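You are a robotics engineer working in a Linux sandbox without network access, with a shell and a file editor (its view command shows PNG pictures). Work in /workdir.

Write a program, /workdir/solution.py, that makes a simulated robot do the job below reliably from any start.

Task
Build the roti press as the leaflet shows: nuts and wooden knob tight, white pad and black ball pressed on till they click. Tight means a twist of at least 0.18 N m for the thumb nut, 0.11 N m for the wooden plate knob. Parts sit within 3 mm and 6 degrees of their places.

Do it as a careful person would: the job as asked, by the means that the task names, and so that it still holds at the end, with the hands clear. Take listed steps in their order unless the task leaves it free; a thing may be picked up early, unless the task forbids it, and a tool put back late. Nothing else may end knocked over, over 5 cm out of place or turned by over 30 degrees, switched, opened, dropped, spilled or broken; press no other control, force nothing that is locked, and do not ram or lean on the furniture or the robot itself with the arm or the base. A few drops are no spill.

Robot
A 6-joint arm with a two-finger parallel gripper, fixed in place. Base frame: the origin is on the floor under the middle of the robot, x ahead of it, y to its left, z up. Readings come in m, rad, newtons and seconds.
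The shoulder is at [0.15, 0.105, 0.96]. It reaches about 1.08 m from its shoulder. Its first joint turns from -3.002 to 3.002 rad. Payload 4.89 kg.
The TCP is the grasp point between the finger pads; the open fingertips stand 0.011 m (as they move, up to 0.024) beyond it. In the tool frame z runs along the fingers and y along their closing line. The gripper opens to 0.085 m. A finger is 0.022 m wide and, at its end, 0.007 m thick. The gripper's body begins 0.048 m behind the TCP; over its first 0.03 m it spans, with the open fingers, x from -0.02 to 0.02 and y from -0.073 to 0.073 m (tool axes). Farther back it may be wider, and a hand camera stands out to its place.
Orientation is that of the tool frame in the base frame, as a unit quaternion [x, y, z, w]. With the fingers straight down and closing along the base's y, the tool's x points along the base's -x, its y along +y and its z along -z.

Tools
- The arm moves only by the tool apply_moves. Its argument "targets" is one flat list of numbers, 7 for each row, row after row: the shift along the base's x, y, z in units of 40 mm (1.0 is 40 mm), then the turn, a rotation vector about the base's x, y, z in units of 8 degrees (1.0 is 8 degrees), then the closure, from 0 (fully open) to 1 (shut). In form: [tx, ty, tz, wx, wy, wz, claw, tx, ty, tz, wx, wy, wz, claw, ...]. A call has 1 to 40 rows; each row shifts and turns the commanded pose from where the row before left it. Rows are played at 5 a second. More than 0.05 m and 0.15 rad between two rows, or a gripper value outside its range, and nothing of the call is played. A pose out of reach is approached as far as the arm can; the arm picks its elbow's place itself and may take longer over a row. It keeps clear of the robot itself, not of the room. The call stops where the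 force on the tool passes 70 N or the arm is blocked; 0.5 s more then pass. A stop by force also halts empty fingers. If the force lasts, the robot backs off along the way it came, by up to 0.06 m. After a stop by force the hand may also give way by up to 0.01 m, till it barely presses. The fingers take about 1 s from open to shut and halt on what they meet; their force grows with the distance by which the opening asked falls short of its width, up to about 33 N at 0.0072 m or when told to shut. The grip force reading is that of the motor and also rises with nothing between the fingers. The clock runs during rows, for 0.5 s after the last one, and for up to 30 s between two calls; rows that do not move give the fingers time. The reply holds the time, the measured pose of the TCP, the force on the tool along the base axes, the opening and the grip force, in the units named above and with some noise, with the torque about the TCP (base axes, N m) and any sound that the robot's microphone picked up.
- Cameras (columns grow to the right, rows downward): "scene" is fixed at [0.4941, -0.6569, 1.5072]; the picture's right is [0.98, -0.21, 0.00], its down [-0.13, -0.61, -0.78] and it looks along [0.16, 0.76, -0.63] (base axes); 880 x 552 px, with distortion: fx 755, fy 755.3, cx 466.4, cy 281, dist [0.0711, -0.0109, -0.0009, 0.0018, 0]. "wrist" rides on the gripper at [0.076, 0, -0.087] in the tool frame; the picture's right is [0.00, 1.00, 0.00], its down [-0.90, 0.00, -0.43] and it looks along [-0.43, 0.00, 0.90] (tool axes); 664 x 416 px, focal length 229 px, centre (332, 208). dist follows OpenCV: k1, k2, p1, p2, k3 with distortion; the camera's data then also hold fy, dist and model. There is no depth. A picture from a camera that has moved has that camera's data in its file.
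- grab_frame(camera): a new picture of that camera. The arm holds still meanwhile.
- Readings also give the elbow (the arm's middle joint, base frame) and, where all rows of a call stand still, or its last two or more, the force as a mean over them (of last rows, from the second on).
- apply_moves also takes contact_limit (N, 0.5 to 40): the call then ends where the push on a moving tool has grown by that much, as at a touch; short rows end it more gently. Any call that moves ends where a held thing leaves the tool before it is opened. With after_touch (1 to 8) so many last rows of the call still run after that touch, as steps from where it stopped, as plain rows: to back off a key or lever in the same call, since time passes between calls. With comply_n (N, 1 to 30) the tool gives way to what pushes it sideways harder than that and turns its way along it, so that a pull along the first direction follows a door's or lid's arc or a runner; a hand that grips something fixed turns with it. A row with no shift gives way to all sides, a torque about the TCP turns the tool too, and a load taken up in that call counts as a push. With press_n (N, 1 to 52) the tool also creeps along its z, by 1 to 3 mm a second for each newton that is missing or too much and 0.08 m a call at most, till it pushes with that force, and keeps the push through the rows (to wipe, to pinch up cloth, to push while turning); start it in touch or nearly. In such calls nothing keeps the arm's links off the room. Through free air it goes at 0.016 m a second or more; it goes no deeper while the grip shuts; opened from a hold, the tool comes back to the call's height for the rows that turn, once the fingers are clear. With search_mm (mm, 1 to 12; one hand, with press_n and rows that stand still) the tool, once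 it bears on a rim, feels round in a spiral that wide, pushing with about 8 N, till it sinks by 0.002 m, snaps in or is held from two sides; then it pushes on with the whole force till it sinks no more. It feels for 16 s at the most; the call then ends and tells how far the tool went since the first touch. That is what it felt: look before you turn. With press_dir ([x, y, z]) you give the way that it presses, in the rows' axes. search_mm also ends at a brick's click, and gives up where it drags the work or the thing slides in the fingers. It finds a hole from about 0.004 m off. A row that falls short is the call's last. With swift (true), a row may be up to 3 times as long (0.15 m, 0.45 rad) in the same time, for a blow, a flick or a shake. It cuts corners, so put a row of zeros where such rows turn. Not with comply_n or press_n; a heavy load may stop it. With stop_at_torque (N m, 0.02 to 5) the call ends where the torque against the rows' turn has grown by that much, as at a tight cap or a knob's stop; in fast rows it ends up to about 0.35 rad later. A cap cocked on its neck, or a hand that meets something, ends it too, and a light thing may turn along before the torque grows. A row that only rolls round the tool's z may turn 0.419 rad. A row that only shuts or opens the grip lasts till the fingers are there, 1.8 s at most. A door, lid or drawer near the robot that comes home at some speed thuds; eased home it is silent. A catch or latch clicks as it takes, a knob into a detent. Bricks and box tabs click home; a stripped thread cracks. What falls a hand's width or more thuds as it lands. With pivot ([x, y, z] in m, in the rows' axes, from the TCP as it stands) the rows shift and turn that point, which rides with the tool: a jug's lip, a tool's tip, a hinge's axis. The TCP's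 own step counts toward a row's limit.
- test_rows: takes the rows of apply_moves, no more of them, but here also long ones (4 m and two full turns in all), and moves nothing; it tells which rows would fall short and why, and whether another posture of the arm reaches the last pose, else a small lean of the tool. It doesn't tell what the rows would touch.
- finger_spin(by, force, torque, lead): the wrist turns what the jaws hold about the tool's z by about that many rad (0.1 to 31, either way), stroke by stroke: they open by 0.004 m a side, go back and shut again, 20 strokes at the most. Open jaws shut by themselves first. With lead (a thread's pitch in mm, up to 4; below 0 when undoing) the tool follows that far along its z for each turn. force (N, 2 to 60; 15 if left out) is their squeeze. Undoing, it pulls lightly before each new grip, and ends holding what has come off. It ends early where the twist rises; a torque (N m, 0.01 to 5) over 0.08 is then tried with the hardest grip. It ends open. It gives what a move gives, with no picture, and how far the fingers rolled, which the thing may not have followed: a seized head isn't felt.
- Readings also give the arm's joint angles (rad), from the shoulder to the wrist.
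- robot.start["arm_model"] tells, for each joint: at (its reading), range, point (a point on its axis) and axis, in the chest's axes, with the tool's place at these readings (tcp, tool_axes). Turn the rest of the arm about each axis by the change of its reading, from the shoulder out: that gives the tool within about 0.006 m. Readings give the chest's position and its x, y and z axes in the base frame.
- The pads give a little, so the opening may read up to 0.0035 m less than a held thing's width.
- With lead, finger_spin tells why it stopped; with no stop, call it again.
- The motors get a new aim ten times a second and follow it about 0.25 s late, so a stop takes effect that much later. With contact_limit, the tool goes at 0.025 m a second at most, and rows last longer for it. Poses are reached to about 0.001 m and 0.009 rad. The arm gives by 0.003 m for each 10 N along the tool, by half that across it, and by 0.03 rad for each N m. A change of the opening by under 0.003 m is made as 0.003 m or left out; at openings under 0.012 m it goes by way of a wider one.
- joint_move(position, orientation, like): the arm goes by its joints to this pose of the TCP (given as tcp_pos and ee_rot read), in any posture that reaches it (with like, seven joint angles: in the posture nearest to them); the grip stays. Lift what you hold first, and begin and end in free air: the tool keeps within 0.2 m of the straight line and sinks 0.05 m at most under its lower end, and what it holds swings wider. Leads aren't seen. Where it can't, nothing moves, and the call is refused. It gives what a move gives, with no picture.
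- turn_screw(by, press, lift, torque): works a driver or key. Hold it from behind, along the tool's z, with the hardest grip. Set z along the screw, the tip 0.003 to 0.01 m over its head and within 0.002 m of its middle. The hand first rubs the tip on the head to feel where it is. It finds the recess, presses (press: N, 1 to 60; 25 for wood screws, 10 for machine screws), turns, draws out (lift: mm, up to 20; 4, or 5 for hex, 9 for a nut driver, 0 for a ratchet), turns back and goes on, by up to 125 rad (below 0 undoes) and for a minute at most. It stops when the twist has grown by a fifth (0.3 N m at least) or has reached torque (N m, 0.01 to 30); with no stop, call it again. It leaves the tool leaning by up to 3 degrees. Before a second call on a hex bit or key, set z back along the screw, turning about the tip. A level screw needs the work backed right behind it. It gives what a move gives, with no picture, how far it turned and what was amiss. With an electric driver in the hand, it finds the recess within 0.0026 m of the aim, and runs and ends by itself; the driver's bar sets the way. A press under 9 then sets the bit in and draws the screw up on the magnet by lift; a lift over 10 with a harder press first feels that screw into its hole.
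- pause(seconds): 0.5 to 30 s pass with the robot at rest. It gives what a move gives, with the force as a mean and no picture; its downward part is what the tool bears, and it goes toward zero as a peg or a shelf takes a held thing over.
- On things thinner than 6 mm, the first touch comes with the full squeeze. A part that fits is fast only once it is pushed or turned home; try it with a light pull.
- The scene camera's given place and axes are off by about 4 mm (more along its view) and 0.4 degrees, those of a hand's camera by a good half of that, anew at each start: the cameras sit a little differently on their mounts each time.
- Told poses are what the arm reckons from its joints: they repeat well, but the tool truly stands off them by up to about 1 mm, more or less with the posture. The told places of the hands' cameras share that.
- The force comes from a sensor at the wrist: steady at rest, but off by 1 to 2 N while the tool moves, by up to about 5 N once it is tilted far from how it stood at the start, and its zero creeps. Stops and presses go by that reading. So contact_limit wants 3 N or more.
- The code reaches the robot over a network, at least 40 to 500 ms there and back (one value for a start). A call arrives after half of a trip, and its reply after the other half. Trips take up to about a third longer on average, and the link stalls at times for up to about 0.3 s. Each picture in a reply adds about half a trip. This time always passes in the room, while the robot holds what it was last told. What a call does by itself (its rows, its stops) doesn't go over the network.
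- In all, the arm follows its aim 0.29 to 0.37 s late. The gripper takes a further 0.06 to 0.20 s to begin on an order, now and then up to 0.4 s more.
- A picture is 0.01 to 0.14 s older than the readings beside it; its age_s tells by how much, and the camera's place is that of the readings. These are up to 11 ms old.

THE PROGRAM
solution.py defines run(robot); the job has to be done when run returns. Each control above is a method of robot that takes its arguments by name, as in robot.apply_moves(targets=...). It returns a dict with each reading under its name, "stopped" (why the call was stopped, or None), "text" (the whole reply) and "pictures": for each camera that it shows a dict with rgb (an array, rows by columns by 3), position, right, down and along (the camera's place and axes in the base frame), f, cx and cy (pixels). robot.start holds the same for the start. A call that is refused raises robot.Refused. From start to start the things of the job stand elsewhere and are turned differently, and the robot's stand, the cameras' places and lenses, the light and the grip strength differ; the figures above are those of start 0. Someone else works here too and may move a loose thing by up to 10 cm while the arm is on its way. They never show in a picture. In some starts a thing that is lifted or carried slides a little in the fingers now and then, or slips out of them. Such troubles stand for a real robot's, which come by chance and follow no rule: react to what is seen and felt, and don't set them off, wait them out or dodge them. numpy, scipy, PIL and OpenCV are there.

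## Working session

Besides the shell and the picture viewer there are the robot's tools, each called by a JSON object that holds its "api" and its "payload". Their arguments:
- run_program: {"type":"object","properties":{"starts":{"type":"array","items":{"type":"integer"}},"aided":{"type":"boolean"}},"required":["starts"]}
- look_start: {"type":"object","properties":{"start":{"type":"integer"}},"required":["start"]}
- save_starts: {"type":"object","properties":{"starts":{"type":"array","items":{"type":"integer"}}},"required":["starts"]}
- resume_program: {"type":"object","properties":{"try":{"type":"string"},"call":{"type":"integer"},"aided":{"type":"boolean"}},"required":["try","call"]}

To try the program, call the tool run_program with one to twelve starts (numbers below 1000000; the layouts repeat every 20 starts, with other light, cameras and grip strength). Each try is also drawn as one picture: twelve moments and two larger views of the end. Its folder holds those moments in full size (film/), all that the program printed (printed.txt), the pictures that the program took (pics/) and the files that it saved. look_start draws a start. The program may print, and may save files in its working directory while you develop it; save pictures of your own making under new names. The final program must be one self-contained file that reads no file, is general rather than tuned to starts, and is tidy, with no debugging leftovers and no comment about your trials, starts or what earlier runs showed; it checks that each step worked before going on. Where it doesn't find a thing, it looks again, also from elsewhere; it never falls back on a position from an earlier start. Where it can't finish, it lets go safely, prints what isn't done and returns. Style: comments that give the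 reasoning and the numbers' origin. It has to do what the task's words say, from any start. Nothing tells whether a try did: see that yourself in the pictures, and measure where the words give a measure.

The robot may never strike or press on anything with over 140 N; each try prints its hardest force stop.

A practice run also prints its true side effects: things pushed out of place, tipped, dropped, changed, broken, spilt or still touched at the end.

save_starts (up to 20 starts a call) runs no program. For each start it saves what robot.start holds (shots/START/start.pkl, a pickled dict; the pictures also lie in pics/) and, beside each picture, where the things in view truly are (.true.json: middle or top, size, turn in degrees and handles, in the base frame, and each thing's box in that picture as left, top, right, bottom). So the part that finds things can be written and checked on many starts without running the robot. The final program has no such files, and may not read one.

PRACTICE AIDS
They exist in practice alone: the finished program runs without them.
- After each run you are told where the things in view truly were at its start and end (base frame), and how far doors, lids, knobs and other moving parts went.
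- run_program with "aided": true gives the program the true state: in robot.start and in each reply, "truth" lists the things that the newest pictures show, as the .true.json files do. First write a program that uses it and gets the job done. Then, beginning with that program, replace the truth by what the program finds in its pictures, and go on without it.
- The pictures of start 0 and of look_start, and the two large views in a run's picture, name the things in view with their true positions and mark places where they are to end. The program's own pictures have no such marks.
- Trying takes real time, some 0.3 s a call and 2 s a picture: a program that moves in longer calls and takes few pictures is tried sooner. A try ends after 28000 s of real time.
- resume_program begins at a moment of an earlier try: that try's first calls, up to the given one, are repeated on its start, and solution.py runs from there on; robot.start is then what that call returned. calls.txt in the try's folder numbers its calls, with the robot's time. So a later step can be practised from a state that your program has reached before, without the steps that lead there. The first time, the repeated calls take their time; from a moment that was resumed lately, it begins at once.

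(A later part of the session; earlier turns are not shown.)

View /workdir/v/m.png

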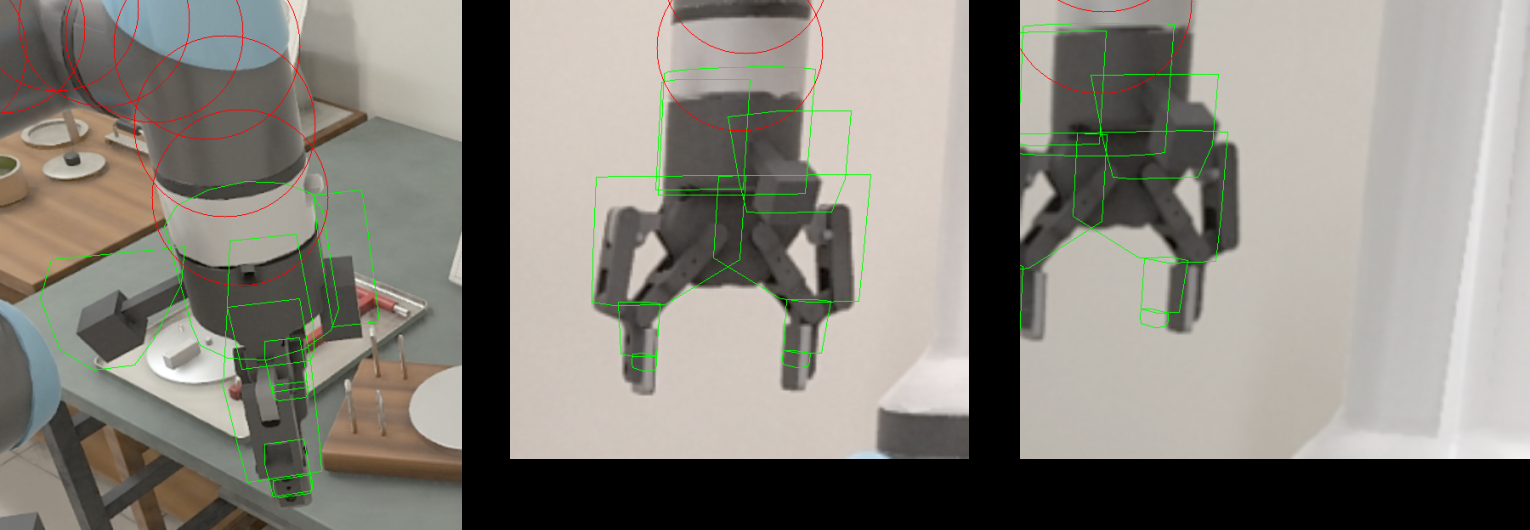

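```bash
cd /workdir && ls -la . src dev && wc -l src/*.py && cat src/00_head.py src/10_geom.py src/20_models.py
```

```text
.:
total 40
drwxr-xr-x  9 agent agent 4096 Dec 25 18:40 .
drwxr-xr-x 22 root  root  4096 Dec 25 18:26 ..
drwxr-xr-x  3 agent agent 4096 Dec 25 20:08 dev
drwxr-xr-x  2 agent agent 4096 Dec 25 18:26 pics
drwxr-xr-x 14 agent agent 4096 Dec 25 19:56 runs
drwxr-xr-x 22 agent agent 4096 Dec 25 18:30 shots
-rw-r--r--  1 agent agent  583 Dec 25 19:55 solution.py
drwxr-xr-x  2 agent agent 4096 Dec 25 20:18 src
drwxr-xr-x  3 agent agent 4096 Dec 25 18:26 start0
drwxr-xr-x  2 agent agent 4096 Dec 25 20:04 v

dev:
total 76
drwxr-xr-x 3 agent agent 4096 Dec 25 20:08 .
drwxr-xr-x 9 agent agent 4096 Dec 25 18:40 ..
drwxr-xr-x 2 agent agent 4096 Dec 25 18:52 __pycache__
-rw-r--r-- 1 agent agent  842 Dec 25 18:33 cam.py
-rw-r--r-- 1 agent agent 2044 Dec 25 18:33 ex.py
-rw-r--r-- 1 agent agent 3003 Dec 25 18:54 exp1.py
-rw-r--r-- 1 agent agent 3642 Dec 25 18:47 fitdims.py
-rw-r--r-- 1 agent agent 3286 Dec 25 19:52 lib.py
-rw-r--r-- 1 agent agent 2026 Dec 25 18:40 m0.py
-rw-r--r-- 1 agent agent 1406 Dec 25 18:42 m1.py
-rw-r--r-- 1 agent agent 1992 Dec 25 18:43 m2.py
-rw-r--r-- 1 agent agent 2006 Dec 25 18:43 m3.py
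-rw-r--r-- 1 agent agent 1734 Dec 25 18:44 m4.py
-rw-r--r-- 1 agent agent 1607 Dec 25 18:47 m5.py
-rw-r--r-- 1 agent agent  584 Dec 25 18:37 mont.py
-rw-r--r-- 1 agent agent  256 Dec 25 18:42 mount4.npy
-rw-r--r-- 1 agent agent  511 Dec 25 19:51 show.py
-rw-r--r-- 1 agent agent 2376 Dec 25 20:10 t_survey.py
-rwxr-xr-x 1 agent agent  197 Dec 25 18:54 tr.sh

src:
total 92
drwxr-xr-x 2 agent agent  4096 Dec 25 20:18 .
drwxr-xr-x 9 agent agent  4096 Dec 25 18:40 ..
-rw-r--r-- 1 agent agent   223 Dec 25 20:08 00_head.py
-rw-r--r-- 1 agent agent  7205 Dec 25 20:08 10_geom.py
-rw-r--r-- 1 agent agent  7911 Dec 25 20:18 20_models.py
-rw-r--r-- 1 agent agent 10985 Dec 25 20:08 30_view.py
-rw-r--r-- 1 agent agent 11375 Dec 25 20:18 40_bench.py
-rw-r--r-- 1 agent agent  6096 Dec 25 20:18 50_arm.py
-rw-r--r-- 1 agent agent 11856 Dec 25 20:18 55_plan.py
-rw-r--r-- 1 agent agent 20430 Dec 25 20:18 60_job.py
   10 src/00_head.py
  191 src/10_geom.py
  165 src/20_models.py
  203 src/30_view.py
  218 src/40_bench.py
  136 src/50_arm.py
  212 src/55_plan.py
  404 src/60_job.py
 1539 total
from functools import cached_property, lru_cache

import cv2
import numpy as np
from scipy.spatial import ConvexHull
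from scipy.spatial.transform import Rotation

MM = 0.001
DEG = np.pi / 180
UP = np.array([0.0, 0.0, 1.0])


# ---------------------------------------------------------------- poses and shapes
# A pose is a 4 x 4 matrix that takes a thing's own axes to the robot's base frame.

def pose(at=(0, 0, 0), turn=(0, 0, 0)):
    """The pose with its origin at a point, turned by a rotation vector."""
    T = np.eye(4)
    T[:3, :3] = Rotation.from_rotvec(turn).as_matrix()
    T[:3, 3] = at
    return T


def flat(at, yaw=0.0):
    return pose(at, (0, 0, yaw))


def shifted(T, by):
    T = T.copy()
    T[:3, 3] += by
    return T


def raised(T, by):
    return shifted(T, by * UP)


def turned(T, turn):
    """The pose turned about its own origin by a rotation vector in base axes."""
    return shifted(pose(turn=turn) @ shifted(T, -T[:3, 3]), T[:3, 3])


def inverse(T):
    return np.linalg.inv(T)


def apply(T, points):
    return np.asarray(points, float) @ T[:3, :3].T + T[:3, 3]


def yaw_of(T):
    return np.arctan2(T[1, 0], T[0, 0])


def tilt_of(T):
    return np.arccos(np.clip(T[2, 2], -1, 1))


def turn_between(A, B):
    """The rotation vector, in base axes, that turns pose A into pose B."""
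    return Rotation.from_matrix(B[:3, :3] @ A[:3, :3].T).as_rotvec()


def wrap(angle, period=2 * np.pi):
    return (angle + period / 2) % period - period / 2


def unit(v):
    return v / np.maximum(np.linalg.norm(v, axis=-1, keepdims=True), 1e-12)


def heading(yaw):
    return np.array([np.cos(yaw), np.sin(yaw), 0.0])


def apart(a, b):
    """The level distance between points."""
    return np.linalg.norm((np.asarray(a) - b)[..., :2], axis=-1)


def grid(half, step):
    """Level shifts that fill a square."""
    span = np.arange(-round(half / step), round(half / step) + 1) * step
    return np.stack(np.meshgrid(span, span, [0.0]), -1)[:, :, 0]


class Shape:
    """Convex solids, and points along the lines on them that can show as edges in a picture.

    The builders take millimetres.  Each edge point keeps its direction and the normals of the two
    faces that meet there: a crease shows if either faces the camera, a smooth seam only where it
    is the outline.
    """

    def __init__(self, spacing=2.0):
        self.spacing = spacing
        self.edge_rows = np.zeros((0, 13))
        self.planes, self.corners = [], []
        self.points = np.zeros((0, 3))   # along all seams, seen or not: for telling what touches

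    def line(self, a, b, n1=UP, n2=UP, crease=True):
        a, b = np.array(a, float), np.array(b, float)
        count = max(1, round(np.linalg.norm(b - a) / self.spacing))
        along = a + (b - a) * ((np.arange(count) + 0.5) / count)[:, None]
        rest = np.tile(np.r_[unit(b - a), n1, n2, crease], (count, 1))
        self.edge_rows = np.vstack([self.edge_rows, np.c_[along * MM, rest]])
        return self

    def loop(self, points, normal=UP):
        for a, b in zip(points, np.roll(points, -1, 0)):
            self.line(a, b, normal, normal)
        return self

    def hole(self, x, y, z, radius, normal=UP):
        return self.loop(circle(radius, z, 16) + [x, y, 0], normal)

    def loft(self, rings, lines=True):
        """A convex solid through rings of equally many corners."""
        rings = np.array(rings, float)
        corners = rings.reshape(-1, 3) * MM
        self.corners.append(corners)
        bounds = np.c_[np.vstack([np.eye(3), -np.eye(3)]), np.r_[-corners.max(0), corners.min(0)]]
        self.planes.append(np.unique(np.vstack([ConvexHull(corners).equations, bounds]).round(6), axis=0))
        following = np.roll(rings, -1, 1)
        for a, b in ((rings, following), (rings[:-1], rings[1:])):
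            shares = np.linspace(0, 1, int(np.linalg.norm(b - a, axis=-1).max() / 6) + 2)
            along = (a + (b - a) * shares[:, None, None, None]).reshape(-1, 3)
            self.points = np.unique(np.vstack([self.points, along * MM]).round(4), axis=0)
        if not lines:
            return self
        middle = rings.mean((0, 1))

        def outward(normal, on):
            return unit(normal) * np.sign(np.sum(normal * (on - middle), -1, keepdims=True))

        sides = outward(np.cross(following[:-1] - rings[1:], following[1:] - rings[:-1]), rings[1:])
        ends = [outward(np.cross(r - r.mean(0), f - r.mean(0)).sum(0), r[0]) + 0 * r
                for r, f in ((rings[0], following[0]), (rings[-1], following[-1]))]
        faces = np.concatenate([ends[:1], sides, ends[1:]])
        for k, m in np.ndindex(rings.shape[:2]):
            seams = [(following[k, m], faces[k, m], faces[k + 1, m])]
            if k + 1 < len(rings):
                seams.append((rings[k + 1, m], sides[k, m - 1], sides[k, m]))
            for end, n1, n2 in seams:
                # Faces that meet at over 40 degrees differ enough in shade to show their seam.
                self.line(rings[k, m], end, n1, n2, n1 @ n2 < np.cos(40 * DEG))
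        return self

    def box(self, x0, x1, y0, y1, z0, z1, lines=True):
        return self.loft([oblong(x0, x1, y0, y1, z) for z in (z0, z1)], lines)

    def lathe(self, profile, x=0, y=0, sides=32, lines=True):
        """A round solid about an upright axis; the profile is (radius, height) pairs."""
        return self.loft([circle(r, z, sides) + [x, y, 0] for r, z in profile], lines)

    def roller(self, x, z, radius, y0, y1):
        """A cylinder that lies along y."""
        return self.loft([circle(radius, y, 24)[:, [0, 2, 1]] + [x, 0, z] for y in (y0, y1)])

    @cached_property
    def middle(self):
        return (self.points.min(0) + self.points.max(0)) / 2

    @cached_property
    def size(self):
        return np.ptp(self.points, axis=0)

    def hides(self, eye, points):
        """Which points lie behind the solids as seen from the eye (all in the shape's own axes)."""
        hidden = np.zeros(len(points), bool)
        for planes in self.planes:
            # The solid is shrunk by 0.15 mm, so that it does not hide its own edges.
            start = planes[:, :3] @ eye + planes[:, 3] + 0.15 * MM
            rate = (points - eye) @ planes[:, :3].T
            cut = -start / np.where(np.abs(rate) < 1e-12, 1e-12, rate)
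            enters = np.where(rate < 0, cut, 0).max(1)
            hidden |= enters < np.where(rate >= 0, cut, 1).min(1).clip(max=1)
        return hidden

    def distance(self, points):
        """How far points (in the shape's own axes) are from the solids, at least; below 0 inside."""
        return np.min([(points @ p[:, :3].T + p[:, 3]).max(-1) for p in self.planes], 0)

    def edges(self, eye):
        """The edge points that show from the eye, and their directions."""
        rows = self.edge_rows
        towards = eye - rows[:, :3]
        front1 = np.sum(towards * rows[:, 6:9], 1) > 0
        front2 = np.sum(towards * rows[:, 9:12], 1) > 0
        rows = rows[(front1 != front2) | (front1 & (rows[:, 12] > 0))]
        rows = rows[~self.hides(eye, rows[:, :3])]
        return rows[:, :3], rows[:, 3:6]


def circle(radius, z, sides):
    angles = np.arange(sides) * 2 * np.pi / sides
    return np.c_[radius * np.cos(angles), radius * np.sin(angles), np.full(sides, float(z))]


def oblong(x0, x1, y0, y1, z):
    return np.array([(x0, y0, z), (x1, y0, z), (x1, y1, z), (x0, y1, z)], float)


# ---------------------------------------------------------------- the kit and the hand
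# Sizes are in mm, measured in close pictures of the parts.  Each part's origin is the middle of
# its underside as it stands in the finished press; x runs along the press, towards the long studs.

BOARD_TOP = 32      # the blocks stand on it
DISC_TOP = 45       # the lower press plate
AXLE_X = 110        # middle of each pair of blocks, from the middle of the base
BLOCK_Y = 50
HOLE_X = 16         # stud (outer) and plain pin (inner), from the middle of a block
LOW_H, TALL_H, CAP_H = 21, 49, 13
PLATE_H, PAD_H, LEVER_H = 7, 21, 15
STICKS_OUT = 10     # how far each stud or peg stands out of the face that its part sits on
KNOB_Y, BALL_X = -50.5, -122.5
TRAY_FLOOR, TRAY_RIM = 4, 13.5


def base_shape():
    """Edges are rounded, so they show about 1 mm under the faces they bound."""
    shape = Shape(3)
    shape.box(-155, 155, -85, 85, 0, 30.6, lines=False).loop(oblong(-155, 155, -84.8, 84.8, 30.6))
    shape.lathe([(75, 30), (75, 44)], lines=False).loop(circle(75, 44, 96))
    for end, block in ((-1, LOW_H), (1, TALL_H)):
        top = BOARD_TOP + block + CAP_H + STICKS_OUT - 1
        for y in (-BLOCK_Y, BLOCK_Y):
            # The shanks mirror the wood; only the threaded heads and the pins' tips stand out.
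            shape.lathe([(3, top - 10), (3, top)], end * (AXLE_X + HOLE_X), y, 16)
            shape.lathe([(2.8, 30), (2.8, top - 10)], end * (AXLE_X + HOLE_X), y, 8, lines=False)
            shape.lathe([(2.8, 30), (2.8, top - 12), (1.7, top - 9)], end * (AXLE_X - HOLE_X), y, 8, lines=False)
            shape.hole(end * (AXLE_X - HOLE_X), y, top - 8.9, 1.7)
    return shape


def block_shape(height):
    shape = Shape().box(-25.9, 25.9, -9.9, 9.9, 0, height)
    for x in (-1, 1):
        shape.hole(x * HOLE_X, 0, height, 3.3).line((x * 5.3, -10, height), (x * 5.3, 10, height))
    return shape


def cap_shape():
    shape = Shape().box(-25.7, 25.7, -9.7, 9.7, 0, CAP_H)
    for x in (-1, 1):
        shape.hole(x * HOLE_X, 0, CAP_H, 3.4)
    return shape


def plate_shape():
    shape = Shape(3).lathe([(75, 0), (75, PLATE_H)], sides=64)
    shape.box(18.5, 61, -6, 6, 7, 27).box(-99.5, -18.5, -6, 6, 7, 27).box(-106, -68.6, -15.4, 15.4, 2, 12.4)
    shape.roller(-AXLE_X, 8.5, 7.9, -37.5, 37.5).roller(-AXLE_X, 8.5, 4.9, -59.5, 59.5)
    return shape.lathe([(3, 7), (3, 16)], sides=16).lathe([(2.3, 7), (2.3, 16)], 0, KNOB_Y, 16)


def lever_shape():
    shape = Shape(3).box(-134, 103, -7, 7, 0, LEVER_H)
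    shape.roller(AXLE_X, 8, 7.8, -37.5, 37.5).roller(AXLE_X, 8, 4.9, -59.5, 59.5)
    return shape.lathe([(3.7, 15), (3.7, 24)], BALL_X, 0, 16)


def nut_shape():
    return Shape().lathe([(7, 0), (7, 6)], lines=False).lathe([(12.9, 6), (12.9, 15)]).hole(0, 0, 15, 2.85)


def knob_shape():
    return Shape().lathe([(8, 0), (8, 15.5)]).lathe([(14, 15.5), (14, 26.5), (10, 31)])


def pad_shape():
    return Shape().lathe([(12, 0), (12, PAD_H - 0.5)])


def ball_shape():
    return Shape().lathe([(9, 0), (9, 9)]).lathe([(11, 9), (15, 16), (15, 28), (8, 34.5)])


def tray_shape(x, y):
    """A wall 10 mm wide round the floor.  The corners are round, so the rim's lines stop short of them."""
    shape = Shape(6)
    for s in (1, -1):
        shape.box(s * x, s * (x - 10), -y, y, 0, TRAY_RIM, lines=False)
        shape.box(-x, x, s * y, s * (y - 10), 0, TRAY_RIM, lines=False)
        shape.line((s * x, 15 - y, TRAY_RIM), (s * x, y - 15, TRAY_RIM))
        shape.line((15 - x, s * y, TRAY_RIM), (x - 15, s * y, TRAY_RIM))
    return shape


def leaflet_shape():
    """An A3 sheet that leans back by 30 degrees, with the room behind it that its stand takes."""
    shape = Shape(12).loft([oblong(0, 200, -210, 210, 0), oblong(148, 152, -210, 210, 257)], lines=False)
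    return shape.loop(np.array([(0, -210, 1), (0, 210, 1), (148, 210, 257), (148, -210, 257)]))


class Kind:
    """A kind of part.

    'tint' is its colour and how far that may stray, as logarithms of brightness, red over green and
    blue over green, less those of the base's steel disc.  'period' is the turn after which it looks
    the same, 0 for a round one.  A grip is (point between the pads, own axis along which the
    fingers close, width, how far the fingertips go beyond the point); the best comes first.
    """

    def __init__(self, name, count, shape, tint, period, grips):
        self.name, self.count, self.shape, self.tint, self.period = name, count, shape, np.array(tint), period
        self.grips = [(np.array(at) * MM, axis, width * MM, beyond * MM) for at, axis, width, beyond in grips]


WOOD = (-0.65, 0.21, -0.35), (0.85, 0.11, 0.2)
BLACK = (-1.45, 0.015, 0.0), (0.7, 0.085, 0.16)
BRASS = (-0.65, 0.24, -0.85), (0.9, 0.18, 0.42)
RED = (-0.65, 0.8, -0.05), (1.0, 0.5, 0.3)
WHITE = (0.0, 0.0, 0.0), (0.7, 0.1, 0.13)

LOW = Kind("low block", 2, block_shape(LOW_H), WOOD, np.pi, [((0, 0, 13), 1, 20, 6), ((0, 0, 13), 0, 52, 5)])
TALL = Kind("tall block", 2, block_shape(TALL_H), WOOD, np.pi, [((0, 0, 38), 1, 20, 8), ((0, 0, 38), 0, 52, 8)])
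CAP = Kind("cap", 4, cap_shape(), BLACK, np.pi, [((0, 0, 7.5), 0, 52, 4.5), ((0, 0, 7.5), 1, 20, 4.5)])
PLATE = Kind("upper plate", 1, plate_shape(), WHITE, 2 * np.pi, [((-30, 0, 19), 1, 14, 8)])
LEVER = Kind("lever", 1, lever_shape(), RED, 2 * np.pi, [((20, 0, 8), 1, 14, 5)])
NUT = Kind("thumb nut", 4, nut_shape(), BRASS, 0, [((0, 0, 10.5), 1, 26, 5.5)])
KNOB = Kind("wooden knob", 1, knob_shape(), WOOD, 0, [((0, 0, 21), 1, 28, 6)])
PAD = Kind("white pad", 1, pad_shape(), WHITE, 0, [((0, 0, 13), 1, 24, 5)])
BALL = Kind("black ball", 1, ball_shape(), BLACK, 0, [((0, 0, 22), 1, 32, 7.5)])
KINDS = (PLATE, LEVER, LOW, TALL, CAP, NUT, KNOB, PAD, BALL)

BASE_SHAPE, LEAFLET_SHAPE = base_shape(), leaflet_shape()
NEAR_SEAT = Shape().lathe([(45, 0), (45, 50)], sides=12, lines=False)
DISC_SHAPE = Shape(3).loop(circle(75, 0, 96))
TRAY_SHAPES = tray_shape(165.5, 123.5), tray_shape(159.5, 122.5)   # for the small parts, for the long ones

# The hand camera in tool axes, as the robot's description gives it.
CAMERA_ON_TOOL = pose((0.07575, 0, -0.087), Rotation.from_euler("YZ", (-25.57, 90), degrees=True).as_rotvec())


def finger_reach(opening):
    """How far the fingertips stand beyond the TCP: they swing on 57.5 mm links, 11 mm when open."""
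    return np.sqrt(0.0575 ** 2 - (opening / 2 - 0.0055) ** 2) - 0.033


@lru_cache(None)
def fingers_in_view(opening_mm):
    """The fingers and their links, drawn amply, for masking them in the hand camera's pictures."""
    half, tip = opening_mm / 2, finger_reach(opening_mm * MM) / MM
    shape = Shape()
    for s in (1, -1):
        shape.loft([oblong(-11, 11, s * half, s * (half + 7), tip),
                    oblong(-11, 11, s * half, s * (half + 19), tip - 38)], lines=False)
        shape.loft([oblong(-20, 20, s * (half - 1), s * (half + 40), tip - 38),
                    oblong(-20, 20, 0, s * 75, -70)], lines=False)
    return shape


@lru_cache(None)
def hand_shape(opening_mm):
    """The whole hand, for keeping clear: fingers, links, body, camera, and the box opposite the camera."""
    half, tip = opening_mm / 2, finger_reach(opening_mm * MM) / MM
    shape = Shape()
    for s in (1, -1):
        for rings in ([(9, 7, tip), (11, 7, tip - 3), (11, 7, tip - 8)], [(11, 14, tip - 8), (11, 17, tip - 37)]):
            shape.loft([oblong(-x, x, s * half, s * (half + thick), z) for x, thick, z in rings], lines=False)
        shape.loft([oblong(-20, 20, s * half, s * (half + 30), tip - 37), oblong(-20, 20, 0, s * 73, -50),
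                    oblong(-20, 20, 0, s * 73, -95)], lines=False)
    shape.lathe([(41, -150), (41, -85)], sides=12, lines=False).box(-63, -37, -22, 22, -148, -88, lines=False)
    return shape.loft([oblong(37, 106, -19, 19, -125), oblong(58, 106, -19, 19, -92),
                       oblong(72, 93, -19, 19, -76)], lines=False)
```

```bash
cd /workdir && cat src/30_view.py src/40_bench.py
```

```text
# ---------------------------------------------------------------- pictures

class View:
    """One picture with its camera.  'mount' corrects the told place of the camera."""

    def __init__(self, picture, mount=None, opening=None):
        axes = np.array([picture[k] for k in ("right", "down", "along")], float).T
        self.told = pose(picture["position"], Rotation.from_matrix(axes).as_rotvec())
        self.set_mount(np.eye(4) if mount is None else mount)
        self.focal = np.array([picture["f"], picture.get("fy", picture["f"])], float)
        # The told centre counts from the picture's corner, array indices from the first pixel's middle.
        self.centre = np.array([picture["cx"], picture["cy"]], float) - 0.5
        self.dist = np.array(picture.get("dist", np.zeros(5)), float)
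        self.rgb = np.asarray(picture["rgb"])
        self.smooth = cv2.GaussianBlur(self.rgb.astype(np.float32), (0, 0), 0.6)
        self.stroke_maps = {}
        self.slope = [cv2.Scharr(self.smooth, -1, dx, 1 - dx) / 32 for dx in (1, 0)]
        self.opening = opening
        self.clear = np.zeros(self.rgb.shape[:2], bool)
        self.clear[3:-3, 3:-3] = True
        if opening is not None:
            self.tool = self.told @ inverse(CAMERA_ON_TOOL)
            self.clear &= ~self.outline(fingers_in_view(round(opening / MM)), self.tool, grow=2)

    def set_mount(self, mount):
        self.pose = self.told @ mount
        self.eye = self.pose[:3, 3]

    def project(self, points, camera=None):
        camera = self.pose if camera is None else camera
        local = (np.asarray(points, float) - camera[:3, 3]) @ camera[:3, :3]
        depth = np.maximum(local[..., 2], 5 * MM)
        x, y = local[..., 0] / depth, local[..., 1] / depth
        if self.dist.any():
            k1, k2, p1, p2, k3 = self.dist
            r2 = np.minimum(x * x + y * y, 3.0)   # the lens formula folds back far outside the picture
            scale = 1 + r2 * (k1 + r2 * (k2 + r2 * k3))
            x, y = (x * scale + 2 * p1 * x * y + p2 * (r2 + 2 * x * x),
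                    y * scale + 2 * p2 * x * y + p1 * (r2 + 2 * y * y))
        return np.stack([x, y], -1) * self.focal + self.centre

    def on_level(self, pixels, height):
        """Where the rays through these pixels meet a level plane."""
        xy = (np.asarray(pixels, float).reshape(-1, 1, 2) - self.centre) / self.focal
        xy = cv2.undistortPoints(xy, np.eye(3), self.dist).reshape(-1, 2)
        rays = np.c_[xy, np.ones(len(xy))] @ self.pose[:3, :3].T
        return self.eye + rays * ((height - self.eye[2]) / np.minimum(rays[:, 2], -0.02))[:, None]

    def pixel_size(self, point):
        return np.linalg.norm(point - self.eye) / self.focal[0]

    def pick(self, image, pixels):
        """The image's values at the nearest pixels; off the picture, those of its border."""
        at = np.rint(pixels).astype(int)
        return image[at[..., 1].clip(0, image.shape[0] - 1), at[..., 0].clip(0, image.shape[1] - 1)]

    def outline(self, shape, T, grow=0):
        """The pixels that a shape covers."""
        mask = np.zeros(self.rgb.shape[:2], np.uint8)
        for corners in shape.corners:
            hull = cv2.convexHull((self.project(apply(T, corners)).clip(-3e4, 3e4) * 8).astype(np.int32))
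            cv2.fillConvexPoly(mask, hull, 1, shift=3)
        if grow:
            mask = cv2.dilate(mask, np.ones((2 * grow + 1, 2 * grow + 1), np.uint8))
        return mask > 0

    def edges(self, shape, T, others=(), masked=True):
        """A shape's edge points in sight: in its own axes, as pixels, and the way across each edge."""
        own, along = shape.edges(apply(inverse(T), self.eye))
        points = apply(T, own)
        pixels = self.project(points)
        keep = self.pick(self.clear, pixels) if masked else np.ones(len(own), bool)
        for other, place in others:
            back = inverse(place)
            keep &= ~other.hides(apply(back, self.eye), apply(back, points))
        step = self.project(apply(T, own + 0.1 * MM * along)) - pixels
        return own[keep], pixels[keep], unit(step[keep, ::-1] * [1, -1])

    @cached_property
    def tints(self):
        """Logarithms of brightness, red over green and blue over green: a colour cast only adds to them."""
        logs = np.log(cv2.GaussianBlur(self.smooth, (0, 0), 0.7) + 8)
        return np.dstack([logs.mean(-1), logs[..., 0] - logs[..., 1], logs[..., 2] - logs[..., 1]])

    def strokes(self, slack):
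        """Eight maps, one for each way across: is there such an edge within 'slack' pixels (0..255)?"""
        if slack not in self.stroke_maps:
            light = self.smooth.mean(-1) + 20
            change = [np.linalg.norm(self.slope[0] * float(np.cos(a)) + self.slope[1] * float(np.sin(a)), axis=-1)
                      for a in np.arange(8) * np.pi / 8]
            maps = [np.clip(((change[k] - change[k - 4]) / light - 0.015) / 0.06, 0, 1) * self.clear for k in range(8)]
            block = np.ones((2 * slack + 1, 2 * slack + 1), np.uint8)
            self.stroke_maps[slack] = np.array([cv2.GaussianBlur(cv2.dilate((m * 255).astype(np.uint8), block),
                                                                 (0, 0), 0.8 * slack) for m in maps])
        return self.stroke_maps[slack]

    def rating(self, points):
        """How well points can be seen here: near and from above is best; 0 where they are out of sight."""
        towards = self.eye - points
        return self.pick(self.clear, self.project(points)) * towards[..., 2] / np.sum(towards ** 2, -1)

    def contrast(self, pixels, across):
        """How sharply the colour changes across an edge there, as a share of the brightness per pixel."""
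        def sample(image):
            flat_map = pixels.reshape(len(pixels), -1, 2).astype(np.float32)
            found = cv2.remap(image, flat_map, None, cv2.INTER_CUBIC, borderMode=cv2.BORDER_REPLICATE)
            return found.reshape(pixels.shape[:-1] + (3,))

        change = sample(self.slope[0]) * across[..., :1] + sample(self.slope[1]) * across[..., 1:]
        return np.linalg.norm(change, axis=-1), sample(self.smooth).mean(-1)

    def match(self, pixels, across, reach):
        """For each edge point: how far across it the picture's edge lies (px), and a weight 0..1."""
        steps = np.arange(-reach - 0.5, reach + 0.6, 0.5)
        change, light = self.contrast(pixels[:, None] + steps[:, None] * across[:, None], across[:, None])
        before, here, after = change[:, :-2], change[:, 1:-1], change[:, 2:]
        peaks = np.where((here > before) & (here >= after), here, 0)
        best = (peaks * np.exp(-0.5 * (steps[1:-1] / reach) ** 2)).argmax(1)
        before, here, after, peak = (a[np.arange(len(best)), best] for a in (before, here, after, peaks))
        offset = steps[best + 1] + 0.25 * (after - before) / np.maximum(2 * here - before - after, 1e-6)
        # Grain and wood pattern stay under about 3 % a pixel; the parts' edges reach 10 % and more.
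        share = peak / (light[np.arange(len(best)), best + 1] + 20)
        return np.where(peak > 0, offset, 0), np.clip((share - 0.025) / 0.08, 0, 1)


def adjust(scene, spreads, reaches=(3, 2, 1.5, 1.5), masked=True):
    """Finds the numbers x for which the shapes' edges fall on those in the pictures.

    scene(x) lists (view, camera pose, shape, pose, hiding things); 'spreads' are the sizes that
    the numbers are expected to have.  Returns x and the share of the edges that were found.
    """
    spreads = np.asarray(spreads, float)
    x, support = np.zeros(len(spreads)), 0.0
    for reach in reaches:
        matches = []
        for view, camera, shape, T, others in scene(x):
            view.pose, view.eye = camera, camera[:3, 3]
            own, pixels, across = view.edges(shape, T, others, masked)
            offset, weight = view.match(pixels, across, reach) if len(own) else np.zeros((2, 0))
            matches.append((own, pixels + offset[:, None] * across, across, weight))
        weight = np.concatenate([m[3] for m in matches])
        if len(weight) < 8:
            return x, 0.0

        def misses(x):
            return np.concatenate([np.sum((view.project(apply(T, own), camera) - seen) * across, 1)
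                                   for (view, camera, _, T, _), (own, seen, across, _) in zip(scene(x), matches)])

        miss = misses(x)
        slopes = np.array([(misses(x + d) - miss) / 1e-3 for d in np.diag(spreads) * 1e-3]).T
        step = np.zeros(len(x))
        for _ in range(4):
            # Neighbouring points err alike, so each counts as if it were good to 1 px only.
            trust = weight / (1 + ((miss + slopes @ step) / (0.3 * reach)) ** 2)
            step = -np.linalg.solve(slopes.T @ (slopes * trust[:, None]) + np.eye(len(x)),
                                    slopes.T @ (trust * miss) + x / spreads)
        x = x + step * spreads
        support = np.mean(np.minimum(2 * weight, 1) * (np.abs(miss + slopes @ step) < 0.9))
    return x, support


def refine(views, shape, T, spreads, others=(), reaches=(4, 3, 2, 1.5, 1.5)):
    """A better pose for a shape, and its support.  The spreads are mm along and degrees about its own axes."""
    spreads = np.array(spreads) * [MM, MM, MM, DEG, DEG, DEG]
    free = np.eye(6)[spreads > 0]

    def moved(x):
        return T @ pose(x @ free[:, :3], x @ free[:, 3:])

    x, support = adjust(lambda x: [(v, v.pose, shape, moved(x), others) for v in views], free @ spreads, reaches)
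    return moved(x), support


def scan(views, shape, poses, half, step, slack=1):
    """Slides each of the poses over a level square; returns the one with most edges in the pictures."""
    shifts = grid(half, step).reshape(-1, 3)
    best_score, best = 0.0, poses[0]
    for T in poses:
        hits, count = np.zeros(len(shifts)), 20   # a few points alone prove nothing
        for view in views:
            own, _, across = view.edges(shape, T)
            some = slice(None, None, len(own) // 60 + 1)
            ways = np.rint(np.arctan2(across[some, 1], across[some, 0]) / (np.pi / 8)).astype(int) % 8
            maps = view.strokes(slack)
            at = np.rint(view.project(apply(T, own[some])[:, None] + shifts)).astype(int)
            hits += maps[ways[:, None], at[..., 1].clip(0, maps.shape[1] - 1),
                         at[..., 0].clip(0, maps.shape[2] - 1)].sum(0) / 255
            count += len(ways)
        if hits.max() / count > best_score:
            best_score, best = hits.max() / count, shifted(T, shifts[hits.argmax()])
    return best_score, best


def best_views(views, point, count=3):
    rated = sorted(((view.rating(point), k) for k, view in enumerate(views)), reverse=True)
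    return [views[k] for rating, k in rated[:count] if rating > 0]


def yaws(at, period, step):
    """Upright poses at a point, through one period; a round thing needs only one."""
    return [flat(at, yaw) for yaw in np.arange(0, period + 1e-9, step)]


# ---------------------------------------------------------------- what stands on the table

class Thing:
    def __init__(self, shape, T, kind=None):
        self.shape, self.T, self.kind = shape, T, kind

    @property
    def middle(self):
        return apply(self.T, self.shape.middle)


def gap_between(shape, T, other, place, enough=0.03):
    """The gap between two shapes, below 0 where they overlap; 'enough' if it is at least that."""
    gaps = [enough]
    for a, b, into in ((shape, other, inverse(place) @ T), (other, shape, inverse(T) @ place)):
        points = apply(into, a.points)
        points = points[np.all(np.abs(points - b.middle) < b.size / 2 + enough, 1)]
        if len(points):
            gaps.append(b.distance(points).min())
    return min(gaps)


class Bench:
    """The table and the things on it, as found in pictures."""

    CELL = 4 * MM

    def __init__(self):
        self.level = None     # height of the table top
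        self.white = None     # tint of the base's disc
        self.area = None      # the table top's outline
        self.base = None
        self.leaflets, self.trays, self.loose, self.fitted = [], [], [], []

    def things(self):
        return [self.base] + self.leaflets + self.trays + self.loose + self.fitted

    def floor(self, point):
        """The height of the tray's floor or of the table under a point."""
        for tray in self.trays:
            if np.all(np.abs(apply(inverse(tray.T), point))[:2] < tray.shape.size[:2] / 2):
                return self.level + TRAY_FLOOR * MM
        return self.level

    def inside(self, point):
        """How far a point is from the table's edge; below 0 beyond it."""
        return cv2.pointPolygonTest(self.area, (float(point[0]), float(point[1])), True)

    def move_base(self, T):
        for part in self.fitted:
            part.T = T @ inverse(self.base.T) @ part.T
        self.base.T = T

    def gap(self, shape, T, things):
        """The least gap between a shape and some things, up to 0.03 m."""
        points = apply(T, shape.points[::4])
        near = [thing for thing in things if np.linalg.norm(points - thing.middle, axis=1).min()
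                < np.linalg.norm(thing.shape.size) / 2 + 0.04]
        return min([gap_between(shape, T, thing.shape, thing.T) for thing in near], default=0.03)

    # ---- colours

    def shows(self, tint, tints):
        return np.sum(((tints - self.white - tint[0]) / tint[1]) ** 2, -1) < 1

    def tints_from_above(self, views, points):
        """The tints at points, each from the view that sees it best."""
        ratings = np.array([view.rating(points) for view in views])
        tints = np.full(points.shape, -9.0)
        for k, view in enumerate(views):
            best = (ratings.argmax(0) == k) & (ratings[k] > 0)
            tints[best] = view.pick(view.tints, view.project(points[best]))
        return tints

    def filled(self, views, kind, T):
        """The share of a part's outline that has its colour."""
        inner = [view.tints[view.outline(kind.shape, T) & view.clear] for view in views]
        return np.mean(np.r_[self.shows(kind.tint, np.vstack(inner)), False])

    # ---- the big things

    @staticmethod
    def discs(views, tiles, count):
        """The likeliest places of a 150 mm disc, such as both plates have; the tiles are 0.12 m wide."""
        found = [scan(best_views(views, at), DISC_SHAPE, [flat(at)], 0.06, 6 * MM, 3) for at in tiles]
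        return [T[:3, 3] for score, T in sorted(found, key=lambda f: -f[0])[:count] if score > 0.3]

    def find_base(self, views, around, levels, half=0.48):
        tiles = [[*(around + shift)[:2], level + 0.044] for level in levels
                 for shift in grid(half, 0.12).reshape(-1, 3)]
        found = []
        for at in self.discs(views, np.array(tiles), 5):
            seeing = best_views(views, at)
            _, T = scan(seeing, BASE_SHAPE, yaws(at - 0.044 * UP, 2 * np.pi, 3 * DEG), 8 * MM, 4 * MM, 2)
            # The board looks the same both ways round; only the studs' heights differ.
            found += [refine(seeing, BASE_SHAPE, turned(T, turn * UP), (4, 4, 8, 0, 0, 3), reaches=(6, 4, 3, 2))
                      for turn in (0, np.pi)]
        T, support = max(found, key=lambda f: f[1], default=(None, 0))
        return T if support > 0.3 else None

    def calibrate(self, views, T):
        """Fits the camera's mount and the base's pose together; the views must differ in turn and lean."""
        def scene(x):
            return [(view, view.told @ pose(x[:3], x[3:6]), BASE_SHAPE, T @ flat(x[6:9], x[9]), ()) for view in views]

        x, support = adjust(scene, [2.5 * MM] * 3 + [0.25 * DEG] * 3 + [4 * MM] * 3 + [2 * DEG], (8, 6, 4, 3, 2, 2, 1.5, 1.5))
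        mount = pose(x[:3], x[3:6])
        for view in views:
            view.set_mount(mount)
        self.base = Thing(BASE_SHAPE, T @ flat(x[6:9], x[9]))
        self.level = self.base.T[2, 3]
        self.white = np.median(self.tints_from_above(views, apply(self.base.T, circle(50, DISC_TOP, 60) * MM)), 0)
        return mount, support

    def find_table(self, views):
        """The table is what has the commonest colour round the base; its outline is convex."""
        points = self.base.T[:3, 3] + grid(1.0, 0.01)
        tints = self.tints_from_above(views, points)
        ring = tints[np.abs(apart(points, self.base.T[:3, 3]) - 0.19) < 0.02]
        alike = np.sum(((ring[:, None] - ring) / (0.4, 0.045, 0.06)) ** 2, -1) < 1
        colour = np.median(ring[alike[alike.sum(1).argmax()]], 0)
        mask = np.sum(((tints - colour) / (0.6, 0.05, 0.08)) ** 2, -1) < 1
        mask = cv2.morphologyEx(mask.astype(np.uint8), cv2.MORPH_OPEN, np.ones((3, 3), np.uint8))
        _, labels, sizes, _ = cv2.connectedComponentsWithStats(mask)
        patches = (mask > 0) & (sizes[labels, cv2.CC_STAT_AREA] > 40)   # specks on walls and floor are smaller
        own = np.vstack([points[patches], apply(self.base.T, BASE_SHAPE.corners[0])])
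        self.area = cv2.convexHull(own[:, :2].astype(np.float32))

    def find_leaflet(self, views):
        """It stands behind the base and faces the robot, more or less."""
        away = np.arctan2(self.base.T[1, 3], self.base.T[0, 3])
        at = self.base.T[:3, 3] + 0.25 * heading(away)
        found = []
        for shift in grid(0.18, 0.18).reshape(-1, 3):
            poses = [flat(at + shift, away + turn) for turn in np.arange(-60, 61, 3) * DEG]
            found.append(scan(best_views(views, at + shift, 4), LEAFLET_SHAPE, poses, 0.09, 9 * MM, 3))
        T = max(found, key=lambda f: f[0])[1]
        T, support = refine(best_views(views, T[:3, 3], 5), LEAFLET_SHAPE, T, (9, 9, 0, 0, 0, 3), reaches=(9, 6, 4, 3, 2))
        self.leaflets = [Thing(LEAFLET_SHAPE, T)] if support > 0.25 else []
        return support

    def mask_leaflet(self, view):
        """The leaflet shows the same parts as lie on the table; it is blanked out."""
        for leaflet in self.leaflets:
            if np.all((apply(leaflet.T, leaflet.shape.corners[0]) - view.eye) @ view.pose[:3, 2] > 0.02):
                view.clear &= ~view.outline(leaflet.shape, leaflet.T)
        return view

    def find_trays(self, views):
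        """One lies under the small parts, one under the plate and the lever."""
        self.trays = []
        for shape, long in zip(TRAY_SHAPES, (False, True)):
            parts = [part.middle for part in self.loose if (part.kind in (PLATE, LEVER)) == long]
            if parts:
                at = np.r_[np.median(parts, 0)[:2], self.level]
                seeing = best_views(views, at, 4)
                _, T = scan(seeing, shape, yaws(at, np.pi, 3 * DEG), 0.12, 6 * MM, 3)
                T, support = refine(seeing, shape, T, (6, 6, 0, 0, 0, 3), reaches=(7, 5, 3, 2))
                if support > 0.4:
                    self.trays.append(Thing(shape, T))

    # ---- the parts

    def judge(self, views, kind, T, spreads=(3, 3, 3, 0, 0, 6), reaches=(3, 2, 1.5)):
        """A part's refined pose, and how well edges and colour bear it out (0..1)."""
        spreads = np.array(spreads) * [1, 1, 1, 1, 1, kind.period > 0]
        T, support = refine(views, kind.shape, T, spreads, reaches=reaches)
        return T, support * min(1, self.filled(views, kind, T) / 0.6) if views else 0.0

    def candidates(self, views, kind, points, tints):
        """Places where there may be an upright part of this kind, as (score, pose)."""
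        height = self.level + TRAY_FLOOR * MM / 2
        coloured = self.shows(kind.tint, tints).astype(np.float32)
        every = {PLATE: 30, LEVER: 18}.get(kind, 7)   # cells to a tile: 120, 72 or 28 mm
        shares = cv2.blur(coloured, (every, every))[::every, ::every]
        tiles = points[::every, ::every][shares > (0.08 if kind is LEVER else 0.12)] * [1, 1, 0] + height * UP
        if kind is PLATE:
            discs = self.discs(views, tiles + PLATE_H * MM * UP, 3)
            return [scan(best_views(views, at), kind.shape, yaws(at - PLATE_H * MM * UP, kind.period, 3 * DEG),
                         6 * MM, 3 * MM) for at in discs]
        if kind is LEVER:
            found, red = [], points[coloured > 0]
            for at in tiles:
                # The red bar gives the direction but for a half turn.
                along = np.linalg.eigh(np.cov(red[apart(red, at) < 0.07, :2].T))[1][:, 1]
                turns = np.arctan2(along[1], along[0]) + np.r_[-8:9:2, 172:189:2] * DEG
                found.append(scan(best_views(views, at), kind.shape, [flat(at, t) for t in turns], 0.04, 4 * MM, 2))
            return found
        return [scan(best_views(views, at), kind.shape, yaws(at, kind.period, 10 * DEG), 0.016, 2 * MM) for at in tiles]

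    def find_parts(self, views, wanted, around, half):
        """Adds to the loose parts up to wanted[kind] more, from a square about a point."""
        points = grid(half, self.CELL) + [*around[:2], self.level + 0.015]
        tints = self.tints_from_above(views, points)
        outline = np.zeros(points.shape[:2], np.uint8)
        cv2.fillConvexPoly(outline, np.rint((self.area - points[0, 0, :2]) / self.CELL).astype(np.int32), 1)
        tints[outline == 0] = -9
        for thing in [self.base] + self.leaflets + self.loose:
            tints[thing.shape.distance(apply(inverse(thing.T), points)) < 4 * MM] = -9
        found = []
        for kind in (kind for kind in KINDS if wanted.get(kind)):
            rough = sorted(self.candidates(views, kind, points, tints), key=lambda f: -f[0])
            tried = []
            for score, T in rough:
                if score > 0.2 and len(tried) < 2 * wanted[kind] + 4 and all(apart(T[:3, 3], t) > 8 * MM for t in tried):
                    tried.append(T[:3, 3])
                    found.append((*self.judge(best_views(views, T[:3, 3]), kind, T), kind))
        wanted = dict(wanted)
        for T, score, kind in sorted(found, key=lambda f: -f[1]):
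            free = all(gap_between(kind.shape, T, t.shape, t.T) > -3 * MM
                       for t in [self.base] + self.leaflets + self.loose)
            if score > 0.35 and wanted[kind] and free and abs(T[2, 3] - self.level - 3 * MM) < 9 * MM:
                wanted[kind] -= 1
                self.loose.append(Thing(kind.shape, T, kind))
                self.loose[-1].score = score
        return found
```

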